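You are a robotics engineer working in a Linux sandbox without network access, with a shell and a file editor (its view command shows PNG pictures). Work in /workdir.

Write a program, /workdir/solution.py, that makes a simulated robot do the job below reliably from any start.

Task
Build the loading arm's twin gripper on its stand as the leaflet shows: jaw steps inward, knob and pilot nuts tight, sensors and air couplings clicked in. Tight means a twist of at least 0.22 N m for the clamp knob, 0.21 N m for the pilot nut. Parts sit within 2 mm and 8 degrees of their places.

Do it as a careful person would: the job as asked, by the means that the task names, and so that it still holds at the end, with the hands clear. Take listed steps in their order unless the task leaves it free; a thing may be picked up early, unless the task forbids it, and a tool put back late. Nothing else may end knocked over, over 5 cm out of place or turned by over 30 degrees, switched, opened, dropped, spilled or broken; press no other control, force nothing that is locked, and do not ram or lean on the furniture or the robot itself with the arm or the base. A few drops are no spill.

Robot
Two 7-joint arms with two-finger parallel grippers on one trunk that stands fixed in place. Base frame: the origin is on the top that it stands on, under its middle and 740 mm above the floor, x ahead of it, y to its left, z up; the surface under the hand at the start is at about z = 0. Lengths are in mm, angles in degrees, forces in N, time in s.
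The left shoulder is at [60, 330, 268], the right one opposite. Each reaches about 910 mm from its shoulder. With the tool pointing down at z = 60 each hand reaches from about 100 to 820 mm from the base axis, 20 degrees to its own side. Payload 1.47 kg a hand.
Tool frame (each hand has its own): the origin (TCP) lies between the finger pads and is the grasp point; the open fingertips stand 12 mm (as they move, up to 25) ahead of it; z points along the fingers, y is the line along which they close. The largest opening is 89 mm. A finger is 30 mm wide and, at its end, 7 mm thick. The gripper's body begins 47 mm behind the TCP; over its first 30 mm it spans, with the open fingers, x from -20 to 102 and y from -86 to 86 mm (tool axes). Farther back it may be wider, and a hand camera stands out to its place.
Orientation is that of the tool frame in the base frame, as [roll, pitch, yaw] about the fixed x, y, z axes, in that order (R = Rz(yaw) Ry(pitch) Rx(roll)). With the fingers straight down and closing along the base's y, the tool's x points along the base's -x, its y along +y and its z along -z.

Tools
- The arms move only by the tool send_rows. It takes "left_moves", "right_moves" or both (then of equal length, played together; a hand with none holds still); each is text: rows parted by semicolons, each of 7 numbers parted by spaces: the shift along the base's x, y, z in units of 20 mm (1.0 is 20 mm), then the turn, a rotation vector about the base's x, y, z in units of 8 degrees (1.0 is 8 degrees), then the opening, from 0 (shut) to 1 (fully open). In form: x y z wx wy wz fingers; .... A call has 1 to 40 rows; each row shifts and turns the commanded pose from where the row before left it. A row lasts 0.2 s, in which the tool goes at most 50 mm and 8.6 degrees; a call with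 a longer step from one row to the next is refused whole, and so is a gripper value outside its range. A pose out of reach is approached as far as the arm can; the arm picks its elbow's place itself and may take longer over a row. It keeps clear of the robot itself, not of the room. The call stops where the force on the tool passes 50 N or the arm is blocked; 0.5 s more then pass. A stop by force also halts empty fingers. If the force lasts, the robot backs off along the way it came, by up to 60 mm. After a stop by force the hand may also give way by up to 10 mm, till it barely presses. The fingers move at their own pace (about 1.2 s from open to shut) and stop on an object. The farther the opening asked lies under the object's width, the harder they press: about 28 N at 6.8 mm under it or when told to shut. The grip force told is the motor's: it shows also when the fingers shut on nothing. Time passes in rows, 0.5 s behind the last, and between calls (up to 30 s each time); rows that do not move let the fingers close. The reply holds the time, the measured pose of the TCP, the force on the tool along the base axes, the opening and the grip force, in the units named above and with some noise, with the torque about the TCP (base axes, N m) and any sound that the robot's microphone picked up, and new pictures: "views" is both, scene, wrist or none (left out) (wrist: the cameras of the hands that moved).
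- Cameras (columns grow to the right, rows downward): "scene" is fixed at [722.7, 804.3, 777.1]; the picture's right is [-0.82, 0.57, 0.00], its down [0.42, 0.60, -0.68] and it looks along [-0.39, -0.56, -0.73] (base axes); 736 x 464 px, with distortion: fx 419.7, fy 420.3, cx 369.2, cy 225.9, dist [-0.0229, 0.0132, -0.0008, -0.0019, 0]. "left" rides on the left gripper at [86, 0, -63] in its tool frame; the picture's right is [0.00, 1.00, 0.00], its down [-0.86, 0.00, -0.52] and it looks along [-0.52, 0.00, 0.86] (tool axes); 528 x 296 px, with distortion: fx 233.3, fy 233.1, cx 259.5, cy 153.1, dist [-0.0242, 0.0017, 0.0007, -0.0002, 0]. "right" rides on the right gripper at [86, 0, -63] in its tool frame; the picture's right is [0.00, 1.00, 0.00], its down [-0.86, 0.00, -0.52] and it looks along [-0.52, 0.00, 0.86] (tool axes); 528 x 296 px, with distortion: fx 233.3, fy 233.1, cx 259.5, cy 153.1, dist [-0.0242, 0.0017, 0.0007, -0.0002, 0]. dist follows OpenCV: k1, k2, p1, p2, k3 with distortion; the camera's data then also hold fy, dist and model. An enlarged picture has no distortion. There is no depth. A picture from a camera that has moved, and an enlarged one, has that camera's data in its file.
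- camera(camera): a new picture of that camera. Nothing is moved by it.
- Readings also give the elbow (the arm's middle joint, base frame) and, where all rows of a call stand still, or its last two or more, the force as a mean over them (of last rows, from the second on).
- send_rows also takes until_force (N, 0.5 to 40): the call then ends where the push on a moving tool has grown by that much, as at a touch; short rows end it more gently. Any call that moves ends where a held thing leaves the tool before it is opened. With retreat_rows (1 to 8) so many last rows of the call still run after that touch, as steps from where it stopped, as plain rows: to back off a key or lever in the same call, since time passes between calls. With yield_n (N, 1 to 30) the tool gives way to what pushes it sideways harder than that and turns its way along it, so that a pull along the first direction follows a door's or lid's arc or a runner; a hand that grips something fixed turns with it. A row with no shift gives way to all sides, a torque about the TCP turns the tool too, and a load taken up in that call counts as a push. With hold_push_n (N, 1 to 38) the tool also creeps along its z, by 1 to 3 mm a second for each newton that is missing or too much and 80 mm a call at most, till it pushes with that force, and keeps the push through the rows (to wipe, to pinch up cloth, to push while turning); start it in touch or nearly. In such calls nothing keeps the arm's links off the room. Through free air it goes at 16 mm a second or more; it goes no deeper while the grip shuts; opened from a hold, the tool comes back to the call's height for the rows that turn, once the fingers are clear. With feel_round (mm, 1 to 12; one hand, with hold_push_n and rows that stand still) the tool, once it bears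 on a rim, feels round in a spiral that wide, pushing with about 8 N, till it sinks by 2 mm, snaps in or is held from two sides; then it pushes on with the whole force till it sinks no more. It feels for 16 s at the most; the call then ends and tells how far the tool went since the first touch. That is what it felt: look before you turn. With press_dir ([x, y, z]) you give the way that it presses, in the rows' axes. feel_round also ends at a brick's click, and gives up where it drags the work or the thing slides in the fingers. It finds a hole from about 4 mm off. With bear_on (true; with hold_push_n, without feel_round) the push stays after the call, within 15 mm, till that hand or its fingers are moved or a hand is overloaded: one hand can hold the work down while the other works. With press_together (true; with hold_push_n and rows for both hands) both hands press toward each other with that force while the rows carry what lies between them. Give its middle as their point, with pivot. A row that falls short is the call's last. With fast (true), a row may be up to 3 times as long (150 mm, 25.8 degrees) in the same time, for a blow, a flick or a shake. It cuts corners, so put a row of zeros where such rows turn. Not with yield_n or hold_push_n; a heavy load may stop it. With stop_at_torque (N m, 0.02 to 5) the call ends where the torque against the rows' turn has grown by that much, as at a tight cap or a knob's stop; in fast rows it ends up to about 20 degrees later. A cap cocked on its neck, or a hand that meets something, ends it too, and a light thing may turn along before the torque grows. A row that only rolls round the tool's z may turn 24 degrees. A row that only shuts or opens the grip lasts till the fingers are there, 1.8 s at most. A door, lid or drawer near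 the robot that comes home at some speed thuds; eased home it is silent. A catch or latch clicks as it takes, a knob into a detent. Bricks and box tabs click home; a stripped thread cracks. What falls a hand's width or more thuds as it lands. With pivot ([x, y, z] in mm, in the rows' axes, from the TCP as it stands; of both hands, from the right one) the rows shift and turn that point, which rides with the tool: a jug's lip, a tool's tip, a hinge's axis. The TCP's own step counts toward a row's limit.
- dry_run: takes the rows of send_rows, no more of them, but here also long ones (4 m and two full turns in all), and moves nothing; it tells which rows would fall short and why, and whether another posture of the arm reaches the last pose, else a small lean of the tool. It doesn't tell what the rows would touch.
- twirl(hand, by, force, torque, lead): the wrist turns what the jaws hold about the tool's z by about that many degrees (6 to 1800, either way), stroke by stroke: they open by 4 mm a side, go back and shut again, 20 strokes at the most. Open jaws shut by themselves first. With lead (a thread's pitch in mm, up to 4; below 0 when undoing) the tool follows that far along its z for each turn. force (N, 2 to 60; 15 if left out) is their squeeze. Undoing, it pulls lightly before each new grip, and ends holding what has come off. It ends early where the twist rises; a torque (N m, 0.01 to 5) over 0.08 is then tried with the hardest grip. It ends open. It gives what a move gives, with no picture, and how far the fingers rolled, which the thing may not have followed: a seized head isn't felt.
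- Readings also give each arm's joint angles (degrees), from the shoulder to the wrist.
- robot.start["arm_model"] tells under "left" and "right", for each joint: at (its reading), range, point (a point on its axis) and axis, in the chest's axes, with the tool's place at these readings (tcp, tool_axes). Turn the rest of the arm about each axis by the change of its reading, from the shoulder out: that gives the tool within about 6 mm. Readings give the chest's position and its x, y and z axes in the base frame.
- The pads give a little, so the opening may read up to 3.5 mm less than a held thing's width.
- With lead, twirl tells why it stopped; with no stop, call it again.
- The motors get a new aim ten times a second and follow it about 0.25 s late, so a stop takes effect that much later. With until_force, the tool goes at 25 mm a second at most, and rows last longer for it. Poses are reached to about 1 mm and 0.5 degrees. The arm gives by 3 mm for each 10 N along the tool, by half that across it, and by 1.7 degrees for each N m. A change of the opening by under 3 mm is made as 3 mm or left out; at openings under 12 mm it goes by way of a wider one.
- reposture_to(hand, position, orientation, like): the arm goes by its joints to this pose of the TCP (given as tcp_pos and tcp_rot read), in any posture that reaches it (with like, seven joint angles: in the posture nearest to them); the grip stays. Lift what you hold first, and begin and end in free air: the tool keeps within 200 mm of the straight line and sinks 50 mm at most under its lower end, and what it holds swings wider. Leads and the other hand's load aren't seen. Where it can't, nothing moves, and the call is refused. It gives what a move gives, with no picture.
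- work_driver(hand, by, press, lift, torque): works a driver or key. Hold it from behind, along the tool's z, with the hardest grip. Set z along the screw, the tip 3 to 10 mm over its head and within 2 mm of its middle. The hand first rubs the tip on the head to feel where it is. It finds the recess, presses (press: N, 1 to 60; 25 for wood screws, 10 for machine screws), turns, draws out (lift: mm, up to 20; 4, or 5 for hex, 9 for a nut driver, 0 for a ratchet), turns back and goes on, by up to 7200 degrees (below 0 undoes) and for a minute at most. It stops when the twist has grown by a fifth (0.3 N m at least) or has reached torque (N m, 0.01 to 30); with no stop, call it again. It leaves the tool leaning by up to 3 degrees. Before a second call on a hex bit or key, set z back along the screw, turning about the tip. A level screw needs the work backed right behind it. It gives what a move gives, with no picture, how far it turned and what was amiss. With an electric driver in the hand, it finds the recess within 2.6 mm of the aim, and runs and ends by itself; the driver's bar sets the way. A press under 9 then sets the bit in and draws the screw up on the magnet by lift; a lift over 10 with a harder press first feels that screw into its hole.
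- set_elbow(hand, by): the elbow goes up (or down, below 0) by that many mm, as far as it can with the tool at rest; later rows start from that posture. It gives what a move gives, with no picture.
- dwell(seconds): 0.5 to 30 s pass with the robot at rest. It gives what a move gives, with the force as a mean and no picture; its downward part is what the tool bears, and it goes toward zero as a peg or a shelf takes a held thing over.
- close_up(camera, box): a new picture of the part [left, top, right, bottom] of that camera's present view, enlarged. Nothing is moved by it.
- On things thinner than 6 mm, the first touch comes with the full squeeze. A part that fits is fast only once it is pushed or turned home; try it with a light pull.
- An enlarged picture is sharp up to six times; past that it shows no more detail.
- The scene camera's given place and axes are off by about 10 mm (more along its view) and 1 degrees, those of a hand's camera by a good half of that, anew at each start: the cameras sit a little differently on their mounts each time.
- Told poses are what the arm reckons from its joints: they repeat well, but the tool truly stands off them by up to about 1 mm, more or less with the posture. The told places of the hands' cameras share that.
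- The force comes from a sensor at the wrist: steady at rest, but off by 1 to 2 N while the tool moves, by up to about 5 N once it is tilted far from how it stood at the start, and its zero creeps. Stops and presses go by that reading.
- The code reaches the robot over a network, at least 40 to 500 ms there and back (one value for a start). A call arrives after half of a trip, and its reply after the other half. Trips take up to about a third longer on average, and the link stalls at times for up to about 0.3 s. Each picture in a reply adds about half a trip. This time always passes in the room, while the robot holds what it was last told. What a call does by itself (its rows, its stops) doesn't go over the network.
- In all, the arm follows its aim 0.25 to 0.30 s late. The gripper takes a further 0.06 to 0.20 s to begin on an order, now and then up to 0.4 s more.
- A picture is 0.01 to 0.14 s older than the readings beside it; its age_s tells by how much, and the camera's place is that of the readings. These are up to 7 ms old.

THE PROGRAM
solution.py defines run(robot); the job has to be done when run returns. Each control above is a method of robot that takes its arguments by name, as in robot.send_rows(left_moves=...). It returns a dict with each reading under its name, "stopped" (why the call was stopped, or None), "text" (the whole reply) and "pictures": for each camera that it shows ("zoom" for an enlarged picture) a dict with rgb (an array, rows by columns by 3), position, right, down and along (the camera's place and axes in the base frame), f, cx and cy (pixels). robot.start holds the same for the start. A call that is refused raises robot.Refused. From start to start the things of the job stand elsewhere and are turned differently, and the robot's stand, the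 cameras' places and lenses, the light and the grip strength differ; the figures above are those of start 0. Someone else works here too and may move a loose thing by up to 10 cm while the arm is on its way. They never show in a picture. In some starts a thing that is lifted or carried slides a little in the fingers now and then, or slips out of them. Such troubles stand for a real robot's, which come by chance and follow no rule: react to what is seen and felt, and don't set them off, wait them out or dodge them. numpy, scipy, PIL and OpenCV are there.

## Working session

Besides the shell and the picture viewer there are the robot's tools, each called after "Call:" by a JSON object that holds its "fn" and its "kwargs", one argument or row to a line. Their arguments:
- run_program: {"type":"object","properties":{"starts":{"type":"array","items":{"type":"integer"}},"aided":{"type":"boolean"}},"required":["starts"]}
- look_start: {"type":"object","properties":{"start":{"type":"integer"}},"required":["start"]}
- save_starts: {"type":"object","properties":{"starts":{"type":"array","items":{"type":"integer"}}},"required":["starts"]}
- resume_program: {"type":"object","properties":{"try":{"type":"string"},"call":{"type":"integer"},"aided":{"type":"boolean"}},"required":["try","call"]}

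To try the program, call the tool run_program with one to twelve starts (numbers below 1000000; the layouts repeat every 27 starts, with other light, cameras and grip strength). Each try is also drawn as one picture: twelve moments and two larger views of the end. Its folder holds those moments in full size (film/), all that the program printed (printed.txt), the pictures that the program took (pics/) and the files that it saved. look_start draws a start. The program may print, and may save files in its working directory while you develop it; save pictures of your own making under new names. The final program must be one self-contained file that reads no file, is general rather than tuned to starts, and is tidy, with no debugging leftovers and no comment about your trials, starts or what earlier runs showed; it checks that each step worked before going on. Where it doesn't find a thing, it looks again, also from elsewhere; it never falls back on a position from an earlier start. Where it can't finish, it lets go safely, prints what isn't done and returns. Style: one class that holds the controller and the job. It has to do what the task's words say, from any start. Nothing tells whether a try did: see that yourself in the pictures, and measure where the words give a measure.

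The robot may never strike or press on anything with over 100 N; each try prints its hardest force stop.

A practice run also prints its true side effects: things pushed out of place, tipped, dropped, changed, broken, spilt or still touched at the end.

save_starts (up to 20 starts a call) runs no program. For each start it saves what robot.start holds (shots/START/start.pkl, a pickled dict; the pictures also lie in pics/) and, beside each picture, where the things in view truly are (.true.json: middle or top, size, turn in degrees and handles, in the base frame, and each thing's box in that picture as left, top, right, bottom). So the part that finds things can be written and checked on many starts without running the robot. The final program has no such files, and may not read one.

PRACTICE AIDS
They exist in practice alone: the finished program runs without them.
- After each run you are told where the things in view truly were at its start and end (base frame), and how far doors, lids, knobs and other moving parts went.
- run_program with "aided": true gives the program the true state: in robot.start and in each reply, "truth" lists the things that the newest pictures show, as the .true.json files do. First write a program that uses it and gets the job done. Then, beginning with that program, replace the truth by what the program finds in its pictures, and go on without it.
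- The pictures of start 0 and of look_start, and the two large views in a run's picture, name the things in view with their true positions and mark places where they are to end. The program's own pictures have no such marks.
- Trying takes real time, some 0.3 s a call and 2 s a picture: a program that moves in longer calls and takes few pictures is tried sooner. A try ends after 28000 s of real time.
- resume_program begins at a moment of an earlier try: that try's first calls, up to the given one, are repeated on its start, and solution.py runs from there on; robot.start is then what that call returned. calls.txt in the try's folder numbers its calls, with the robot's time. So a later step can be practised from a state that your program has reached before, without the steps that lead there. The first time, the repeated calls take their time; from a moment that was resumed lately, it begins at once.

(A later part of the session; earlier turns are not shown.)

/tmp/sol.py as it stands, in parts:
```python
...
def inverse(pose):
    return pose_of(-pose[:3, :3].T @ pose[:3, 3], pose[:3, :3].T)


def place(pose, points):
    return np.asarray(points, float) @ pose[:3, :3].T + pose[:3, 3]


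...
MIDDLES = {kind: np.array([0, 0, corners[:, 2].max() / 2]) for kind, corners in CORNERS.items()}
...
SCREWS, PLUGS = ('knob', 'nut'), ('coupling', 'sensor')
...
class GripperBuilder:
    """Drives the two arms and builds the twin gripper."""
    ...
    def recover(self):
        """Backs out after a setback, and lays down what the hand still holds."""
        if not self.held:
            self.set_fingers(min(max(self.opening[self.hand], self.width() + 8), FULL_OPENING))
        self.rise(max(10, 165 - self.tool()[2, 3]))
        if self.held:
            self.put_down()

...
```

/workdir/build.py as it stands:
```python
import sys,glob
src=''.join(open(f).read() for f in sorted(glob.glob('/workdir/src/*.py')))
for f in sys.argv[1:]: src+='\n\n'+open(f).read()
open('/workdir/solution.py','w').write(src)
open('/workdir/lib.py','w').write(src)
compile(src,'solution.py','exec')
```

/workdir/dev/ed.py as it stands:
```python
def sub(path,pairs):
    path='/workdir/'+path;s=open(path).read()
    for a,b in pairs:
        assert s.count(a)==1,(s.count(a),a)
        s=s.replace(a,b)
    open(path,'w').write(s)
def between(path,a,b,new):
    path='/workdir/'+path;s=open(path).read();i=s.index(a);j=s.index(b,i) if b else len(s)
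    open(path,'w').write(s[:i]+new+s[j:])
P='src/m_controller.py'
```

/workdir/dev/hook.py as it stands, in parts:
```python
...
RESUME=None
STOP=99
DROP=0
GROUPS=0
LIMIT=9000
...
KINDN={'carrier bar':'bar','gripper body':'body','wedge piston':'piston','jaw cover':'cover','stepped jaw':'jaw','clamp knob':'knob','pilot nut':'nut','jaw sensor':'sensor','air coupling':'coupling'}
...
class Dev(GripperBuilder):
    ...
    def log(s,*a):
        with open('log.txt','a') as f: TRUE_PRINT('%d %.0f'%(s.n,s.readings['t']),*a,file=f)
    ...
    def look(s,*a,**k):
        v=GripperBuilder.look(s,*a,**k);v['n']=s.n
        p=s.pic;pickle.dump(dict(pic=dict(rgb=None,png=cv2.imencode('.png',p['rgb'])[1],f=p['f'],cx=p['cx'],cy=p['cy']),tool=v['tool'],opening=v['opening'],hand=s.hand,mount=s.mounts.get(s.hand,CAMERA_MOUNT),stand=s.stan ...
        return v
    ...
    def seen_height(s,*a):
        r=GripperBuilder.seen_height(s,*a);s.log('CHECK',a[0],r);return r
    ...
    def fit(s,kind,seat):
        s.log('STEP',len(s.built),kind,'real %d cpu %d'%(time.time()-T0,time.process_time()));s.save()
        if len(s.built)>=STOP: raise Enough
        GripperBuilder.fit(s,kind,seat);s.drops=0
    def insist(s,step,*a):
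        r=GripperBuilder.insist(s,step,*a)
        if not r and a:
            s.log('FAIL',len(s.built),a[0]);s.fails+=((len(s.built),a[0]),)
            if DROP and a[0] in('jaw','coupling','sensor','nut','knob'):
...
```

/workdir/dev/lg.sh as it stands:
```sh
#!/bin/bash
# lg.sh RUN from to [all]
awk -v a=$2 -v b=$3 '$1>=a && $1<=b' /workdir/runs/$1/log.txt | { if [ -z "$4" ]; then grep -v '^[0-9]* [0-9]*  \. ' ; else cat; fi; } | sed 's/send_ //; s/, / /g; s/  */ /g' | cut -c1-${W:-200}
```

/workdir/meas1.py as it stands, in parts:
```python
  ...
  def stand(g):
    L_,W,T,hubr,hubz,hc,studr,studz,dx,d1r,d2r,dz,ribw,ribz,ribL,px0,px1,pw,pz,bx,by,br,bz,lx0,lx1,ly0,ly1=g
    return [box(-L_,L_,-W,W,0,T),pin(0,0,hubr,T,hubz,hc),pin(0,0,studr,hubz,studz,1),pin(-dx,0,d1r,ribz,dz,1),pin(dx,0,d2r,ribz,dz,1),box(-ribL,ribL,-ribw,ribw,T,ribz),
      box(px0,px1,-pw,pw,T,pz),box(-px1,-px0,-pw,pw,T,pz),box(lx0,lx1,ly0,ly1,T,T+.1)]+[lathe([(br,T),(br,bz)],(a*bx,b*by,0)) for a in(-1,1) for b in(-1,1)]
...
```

```bash
cd /workdir; cat > mk.sh <<'E'
#!/bin/bash
# [DROP=p] [LIMIT=s] [EXTRA=file] mk.sh [STOP] [RESUME]
cd /workdir; sed -e "s#^STOP=99#STOP=${1:-99}#" -e "s#^RESUME=None#RESUME=${2:+'$2' or }None#" -e "s#^DROP=0#DROP=${DROP:-0}#" -e "s#^GROUPS=0#GROUPS=${GR:-0}#" -e "s#^LIMIT=9000#LIMIT=${LIMIT:-9000}#" dev/hook.py > /tmp/hook.py; ./py build.py /tmp/hook.py $EXTRA; cp solution.py /tmp/sol.py; ./py build.py; cp /tmp/sol.py solution.py
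E
cat > /tmp/e4.py <<'E'
from ed import *
sub('dev/hook.py',[("""        GripperBuilder.fit(s,kind,seat);s.drops=0
""","""        GripperBuilder.fit(s,kind,seat);s.drops=0
        if kind in PLUGS+SCREWS:
            p=place(s.stand@seat,MIDDLES[kind]);s.look(p,2.5)
            s.log('AFTER',kind,[(place(inverse(s.stand),np.array(x['centre'],float)).round(),x.get('tilt')) for x in s.truth if KINDN.get(x['name'])==kind and np.linalg.norm(x['centre']-p)<30])
""")])
E
./py /tmp/e4.py; cat > dev/x_jam.py <<'E'
_fs=Dev.find_stand
def find_stand(s):
    _fs(s);s.clicked=False
    kind,seat=s.built.pop();s.slipped_at=(s.stand@seat)[:3,3];s.recover()
Dev.find_stand=find_stand
E
ls runs/020_start71/state498.pk; EXTRA=dev/x_jam.py ./mk.sh 99 /workdir/runs/020_start71/state498.pk; grep -n "^RESUME\|^STOP" solution.py
```

```text
runs/020_start71/state498.pk
2334:RESUME='/workdir/runs/020_start71/state498.pk' or None
2335:STOP=99
```

Call:
{"fn": "resume_program", "kwargs": {
  "try": "020_start71",
  "call": 498,
  "aided": true
}}

```text
start 71: the program ran to its end; ended at 1790 s after 100 calls; force stops 1, the hardest at 52 N; side effects: none; picture: runs/021_start71/film.png
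truly, at the start (base frame, mm): carrier bar middle [467.0, 170.0, 55.0], turned -135.0 degrees; gripper body middle [508.0, 678.0, 18.0], turned 47.0 degrees; wedge piston middle [420.0, 618.0, 23.0], turned 81.0 degrees; jaw cover middle [632.0, 427.0, 12.0], turned 134.0 degrees; stepped jaw middle [430.0, 217.0, 15.0], turned 126.0 degrees; stepped jaw middle [157.0, 88.0, 15.0], turned -175.0 degrees; stepped jaw middle [330.0, -54.0, 15.0], turned -73.0 degrees; gripper body middle [351.0, 455.0, 18.0], turned 176.0 degrees; wedge piston middle [592.0, 467.0, 23.0], turned 152.0 degrees; jaw cover middle [752.0, 439.0, 12.0], turned -130.0 degrees; stepped jaw middle [218.0, 258.0, 15.0], turned -118.0 degrees; stepped jaw middle [329.0, 113.0, 15.0], turned 55.0 degrees; clamp knob middle [149.0, 5.0, 16.0], turned -29.0 degrees; pilot nut middle [363.0, 162.0, 11.0], turned -172.0 degrees; jaw sensor middle [82.0, 104.0, 7.0], turned -139.0 degrees; air coupling middle [172.0, 219.0, 8.0], turned -173.0 degrees
truly, at the end (base frame, mm): carrier bar middle [368.0, 268.0, 71.0], turned -135.0 degrees; gripper body middle [309.0, 211.0, 58.0], turned -15.0 degrees; wedge piston middle [308.0, 208.0, 75.0], turned 49.0 degrees; jaw cover middle [429.0, 329.0, 88.0], turned 104.0 degrees; stepped jaw middle [435.0, 353.0, 81.0], turned 75.0 degrees; stepped jaw middle [314.0, 232.0, 81.0], turned 75.0 degrees; stepped jaw middle [446.0, 311.0, 81.0], turned -45.0 degrees; gripper body middle [430.0, 327.0, 58.0], turned -135.0 degrees; wedge piston middle [428.0, 329.0, 75.0], turned -158.0 degrees; jaw cover middle [308.0, 208.0, 88.0], turned -129.0 degrees; stepped jaw middle [284.0, 202.0, 81.0], turned -165.0 degrees; stepped jaw middle [404.0, 322.0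, 81.0], turned -165.0 degrees; stepped jaw middle [326.0, 190.0, 81.0], turned -45.0 degrees; clamp knob middle [368.0, 269.0, 56.0], turned -132.0 degrees; pilot nut middle [428.0, 328.0, 111.0], turned 45.0 degrees; jaw sensor middle [275.0, 155.0, 52.0], turned -34.0 degrees
598 The twin gripper is built.
built 20 () t 1789.8 real 548 cpu 17 MB 127
```

```bash
cd /workdir; W=200 dev/lg.sh 021_start71 498 600 all | grep -v set_e | cut -c1-190 | head -90
```

```text
499 1568 . 1 [240.9 162.5 117.8] F [-0.4 -0.4 -0.8] w 30.7 J3 0 J7 -48 E0 
500 1569 . 5 [241.4 162.6 164.7] F [-0.1 -0.6 -0.5] w 30.7 J3 0 J7 -54 E0 
500 1569 STEP 17 coupling real 4 cpu 1
502 1574 . 14 [249.5 171. 165.1] F [-0.5 -0.4 -0.5] w 22.8 J3 4 J7 18 E17 
503 1577 . 13 [252.7 176.2 115.5] F [-0.3 -0.1 -0.3] w 22.8 J3 9 J7 63 E27 
504 1577 STAND [-0.51 -0.43 0.62] 0.05
504 1577 CHECK coupling 2.9701638398374612
504 1577 GRASP left coupling direct cost 1 lean 0 open 23 w13 [253.5 176. 76.9]
505 1580 . 5 [253.1 175.9 102.7] F [-0.3 0.0 -0.4] w 22.8 J3 9 J7 62 E25 
506 1582 . 6 {'until_force': 7} [253.4 176.1 76.2] F [-0.3 -0.2 -0.4] w 22.8 J3 9 J7 62 E22 
507 1583 . 1 [253.7 175.8 76.3] F [0.0 -0.1 -0.5] w 12.7 J3 9 J7 62 E21 
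507 1583 REGAIN True
508 1585 . 4 {'until_force': 8} [253.8 176. 75.4] F [0.4 -0.8 -0.5] w 12.7 J3 9 J7 62 E21 ['stopped in row 4 (left hand): force']
509 1586 . 4 [253.9 175.9 75.4] F [-2.6 1.7 5.1] w 12.7 J3 9 J7 62 E21 
510 1588 . 4 [253.7 175.6 73.5] F [-2.7 3.8 10.5] w 12.7 J3 9 J7 62 E22 ['heard: snap']
511 1590 . 2 [253.6 175.8 73.6] F [1.3 -1.2 -0.6] w 12.7 J3 9 J7 62 E21 
512 1591 . 1 [253.5 175.7 74.5] F [-0.2 0.0 -0.6] w 23.3 J3 9 J7 62 E22 
513 1593 . 4 [253. 176. 116.7] F [-0.3 -0.2 -0.8] w 23.3 J3 9 J7 62 E26 
514 1593 AFTER coupling [(array([146. -15. 49.]) 1)]
514 1593 STEP 18 sensor real 93 cpu 3
516 1598 . 11 [212.9 22.6 102.6] F [-0.5 -0.6 -0.8] w 88.3 J3 12 J7 18 E15 
517 1601 . 10 [104.4 -87.1 89.8] F [-0.3 -0.2 -0.6] w 88.3 J3 21 J7 -15 E4 
518 1601 INSPECT sensor[447 74 8] y35 t93 e0.77 c0.84 <T 204 t93> -> sensor[446 75 8] y36 t93 e0.65 c0.81 <T 204 t93>
518 1601 GRASP left sensor move cost 117 lean 3 open 23 w13 [105.6 -88.2 28. ]
519 1603 . 5 [106.1 -88.5 81.4] F [-0.4 -0.2 -0.7] w 22.8 J3 21 J7 -15 E6 
520 1606 . 11 {'until_force': 7} [106.2 -88.5 27.5] F [-0.2 -0.1 -0.5] w 22.3 J3 19 J7 -10 E23 
521 1607 . 1 [106.2 -88.4 27.6] F [-0.2 -0.1 -0.2] w 12.7 J3 19 J7 -10 E23 
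522 1610 . 9 [105.9 -88.3 96.2] F [-0.3 -0.3 -0.9] w 12.7 J3 22 J7 -16 E3 
524 1616 . 24 [369. 11.9 96. ] F [-0.3 -0.2 -0.9] w 12.7 J3 3 J7 23 E2 
525 1622 . 24 [521. 264.8 95.6] F [-0.3 -0.4 -0.8] w 12.7 J3 -21 J7 57 E18 
526 1627 . 24 [493.9 548. 96.3] F [-0.4 -0.3 -0.7] w 12.7 J3 -39 J7 86 E52 
528 1632 . 11 {'until_force': 9} [493.9 547.3 42.3] F [-0.5 -0.3 -0.6] w 12.7 J3 -12 J7 93 E20 
529 1635 . 14 {'until_force': 4} [494. 547.6 27.7] F [-0.4 -0.1 -0.4] w 12.7 J3 -12 J7 92 E23 ['stopped in row 14 (left hand): force']
530 1637 . 1 [494. 547.6 27.6] F [-0.5 -0.3 -0.5] w 22.8 J3 -12 J7 93 E23 
531 1638 . 6 [493.8 547. 90.1] F [-0.6 -0.2 -0.7] w 22.8 J3 -14 J7 94 E16 
533 1642 . 10 [501.1 537.5 88.2] F [-0.6 0.5 0.0] w 88.8 J3 -23 J7 138 E54 
534 1642 INSPECT sensor[-290 -120 8] y-104 t93 e0.00 c0.00 <T 609 t93> -> sensor[-289 -120 8] y-104 t93 e0.71 c0.87 <T 609 t93>
534 1642 GRASP left sensor direct cost 75 lean 62 open 23 w13 [500.4 536.5 26.4]
535 1644 . 5 [500.3 536.3 79.9] F [-0.5 0.5 0.1] w 22.3 J3 -23 J7 139 E56 
536 1647 . 11 {'until_force': 7} [500.1 536.3 25.6] F [-0.6 0.6 0.0] w 22.3 J3 -22 J7 142 E60 
537 1649 . 1 [499.7 536.5 25.4] F [-0.6 0.5 0.0] w 12.7 J3 -22 J7 142 E61 
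538 1652 . 9 [499.8 536.4 94.2] F [-0.5 0.7 -0.5] w 12.7 J3 -24 J7 138 E56 
540 1658 . 28 [509.7 442.5 136.1] F [-0.8 0.4 -0.4] w 12.7 J3 -8 J7 64 E13 
541 1664 . 26 [501. 360.4 106.5] F [-0.7 0.4 -0.6] w 12.7 J3 3 J7 -1 E6 
542 1664 HELD [-0.1 -0. -0. ] [ 0. -0. 0.] 0.59
542 1664 STAND [-0.18 -0.01 0.91] 0.15
543 1667 . 2 [500.9 360.5 91.6] F [-0.7 0.3 -0.4] w 12.7 J3 3 J7 -1 E6 
543 1667 SEAT [500.5 360.7 75.1] lean 29
544 1670 . 13 {'until_force': 8} [501.6 360.6 76.8] F [-1.2 0.5 0.7] w 12.7 J3 3 J7 -1 E7 ['stopped in row 13 (left hand): force']
545 1672 . 4 [501.7 360.7 76.6] F [-2.6 0.1 8.9] w 12.7 J3 3 J7 -1 E7 
546 1673 . 4 [501.9 360.7 76.3] F [-4.2 0.0 15.6] w 12.7 J3 3 J7 -1 E7 
547 1675 . 4 [501.3 360.9 75.1] F [-5.9 -0.2 20.9] w 12.7 J3 3 J7 -1 E7 ['heard: snap']
548 1676 . 2 [500.9 360.8 75.3] F [0.1 0.2 2.4] w 12.7 J3 3 J7 -1 E7 
549 1677 . 1 [500.6 360.7 74.7] F [-0.7 0.4 -0.4] w 22.8 J3 3 J7 -1 E7 
550 1678 . 4 [500.1 360.7 116.6] F [-0.7 0.3 -0.7] w 22.8 J3 3 J7 -1 E6 
551 1678 AFTER sensor []
551 1678 STEP 19 sensor real 303 cpu 9
553 1684 . 12 [258.7 86.2 146.6] F [-0.5 -0.2 -0.8] w 88.3 J3 27 J7 5 E35 
555 1688 . 12 [86.1 93.6 90.3] F [-0.3 -0.4 -0.6] w 88.3 J3 37 J7 -3 E107 
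557 1690 INSPECT sensor[319 -85 8] y-108 t93 e0.68 c0.86 <T 1 t93> -> sensor[318 -86 8] y-108 t93 e0.69 c0.86 <T 1 t93>
557 1690 GRASP left sensor move cost 116 lean 3 open 23 w13 [86.5 94.7 28. ]
558 1692 . 5 [86.7 94.7 82.2] F [-0.4 -0.3 -0.7] w 23.3 J3 20 J7 7 E50 
559 1695 . 11 {'until_force': 7} [87. 94.9 28.3] F [-0.5 -0.3 -0.7] w 23.3 J3 23 J7 7 E32 
560 1696 . 1 [86.8 95. 28.1] F [-0.5 -0.4 -0.7] w 12.7 J3 23 J7 7 E32 
561 1699 . 9 [86.6 94.6 97. ] F [-0.5 -0.4 -0.8] w 12.7 J3 20 J7 6 E55 
563 1707 . 32 [382.5 156.2 166. ] F [-0.5 -0.3 -0.9] w 12.7 J3 -6 J7 -15 E7 
564 1714 . 30 [497.6 551.7 96.1] F [-0.5 -0.3 -0.8] w 12.7 J3 -34 J7 -63 E48 
566 1717 . 11 {'until_force': 9} [498.8 551.6 42.1] F [-0.5 -0.3 -0.8] w 12.7 J3 -30 J7 -67 E60 
567 1721 . 14 {'until_force': 4} [499.5 551.7 28.3] F [-0.2 -0.2 -0.5] w 12.7 J3 -29 J7 -68 E62 ['stopped in row 14 (left hand): force']
568 1722 . 1 [499.5 551.7 28.3] F [-0.3 -0.2 -0.7] w 22.8 J3 -29 J7 -68 E62 
569 1724 . 6 [498.7 551.3 90.4] F [-0.4 -0.2 -0.7] w 22.8 J3 -32 J7 -63 E47 
571 1729 . 13 [490.6 543. 88.5] F [-0.4 -0.3 -0.8] w 88.8 J3 -45 J7 8 E65 
573 1733 . 13 [493. 538.6 88.7] F [0.5 0.2 -0.6] w 88.8 J3 -44 J7 103 E62 
575 1738 . 12 [510.8 545.1 88.8] F [-0.5 0.9 0.0] w 88.8 J3 -29 J7 135 E59 
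577 1739 INSPECT sensor[-290 -120 8] y-74 t93 e0.00 c0.00 <T 2 t93> -> sensor[-291 -117 8] y-75 t93 e0.75 c0.84 <T 1 t93>
577 1739 GRASP left sensor direct cost 74 lean 62 open 23 w13 [512.1 544.4 26.4]
578 1741 . 5 [512. 544.3 80. ] F [-0.4 0.8 -0.2] w 22.8 J3 -21 J7 139 E43 
579 1744 . 11 {'until_force': 7} [511.6 544.7 26.5] F [-0.6 0.8 0.0] w 22.8 J3 -21 J7 141 E43 
580 1745 . 1 [511.5 544.7 26.6] F [-0.6 0.9 0.2] w 12.7 J3 -21 J7 141 E43 
581 1748 . 9 [512.1 544.5 94. ] F [-0.6 0.8 -0.5] w 12.7 J3 -23 J7 138 E45 
583 1755 . 26 [490.9 357.8 176.7] F [-0.6 0.5 -0.3] w 12.7 J3 -6 J7 97 E10 
584 1760 . 24 [385.5 196.7 176.4] F [-0.5 0.2 -0.5] w 12.7 J3 11 J7 41 E6 
585 1766 . 24 [288.2 140.5 106.5] F [-0.6 0.1 -0.3] w 12.7 J3 17 J7 -2 E4 
586 1766 HELD [ 0. -0. 0.] [ 0. -0. 0.] 0.54
586 1766 STAND [0.27 0.35 0.76] 0.01
587 1768 . 2 [289.5 140.8 90.9] F [-0.3 0.0 -0.2] w 12.7 J3 17 J7 -1 E7 
587 1768 SEAT [289.1 140.7 74.8] lean 29
588 1771 . 13 {'until_force': 8} [289.4 140.2 83.4] F [-1.0 -0.1 -0.4] w 12.7 J3 17 J7 -1 E8 ['stopped in row 8 (left hand): force']
589 1774 . 3 {'hold_push_n': 12 'feel_round': 3} [289.5 139.8 74.8] F [-0.5 0.2 0.6] w 12.7 J3 17 J7 0 E12 ['the left tool went since the first touch: [-0.3 -0.1 -8.5]' 'heard: snap' 'stoppe
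590 1775 . 2 [289.5 139.8 74.8] F [-0.8 0.4 0.2] w 12.7 J3 17 J7 0 E12 
```

```bash
cd /workdir; cat > /tmp/e5.py <<'E'
from ed import *
sub('dev/hook.py',[("p=place(s.stand@seat,MIDDLES[kind]);s.look(p,2.5)","p=place(s.stand@seat,MIDDLES[kind]);b=s.built.pop();h=GripperBuilder.seen_height(s,kind,seat);s.built.append(b)"),
("s.log('AFTER',kind,","s.log('AFTER',kind,h,")])
E
./py /tmp/e5.py
rm -rf src_022; cp -r src src_022; LIMIT=12000 ./mk.sh; grep -n "^RESUME\|^STOP\|^LIMIT\|^DROP\|^GROUPS" solution.py
```

```text
2334:RESUME=None
2335:STOP=99
2336:DROP=0
2337:GROUPS=0
2338:LIMIT=12000
```

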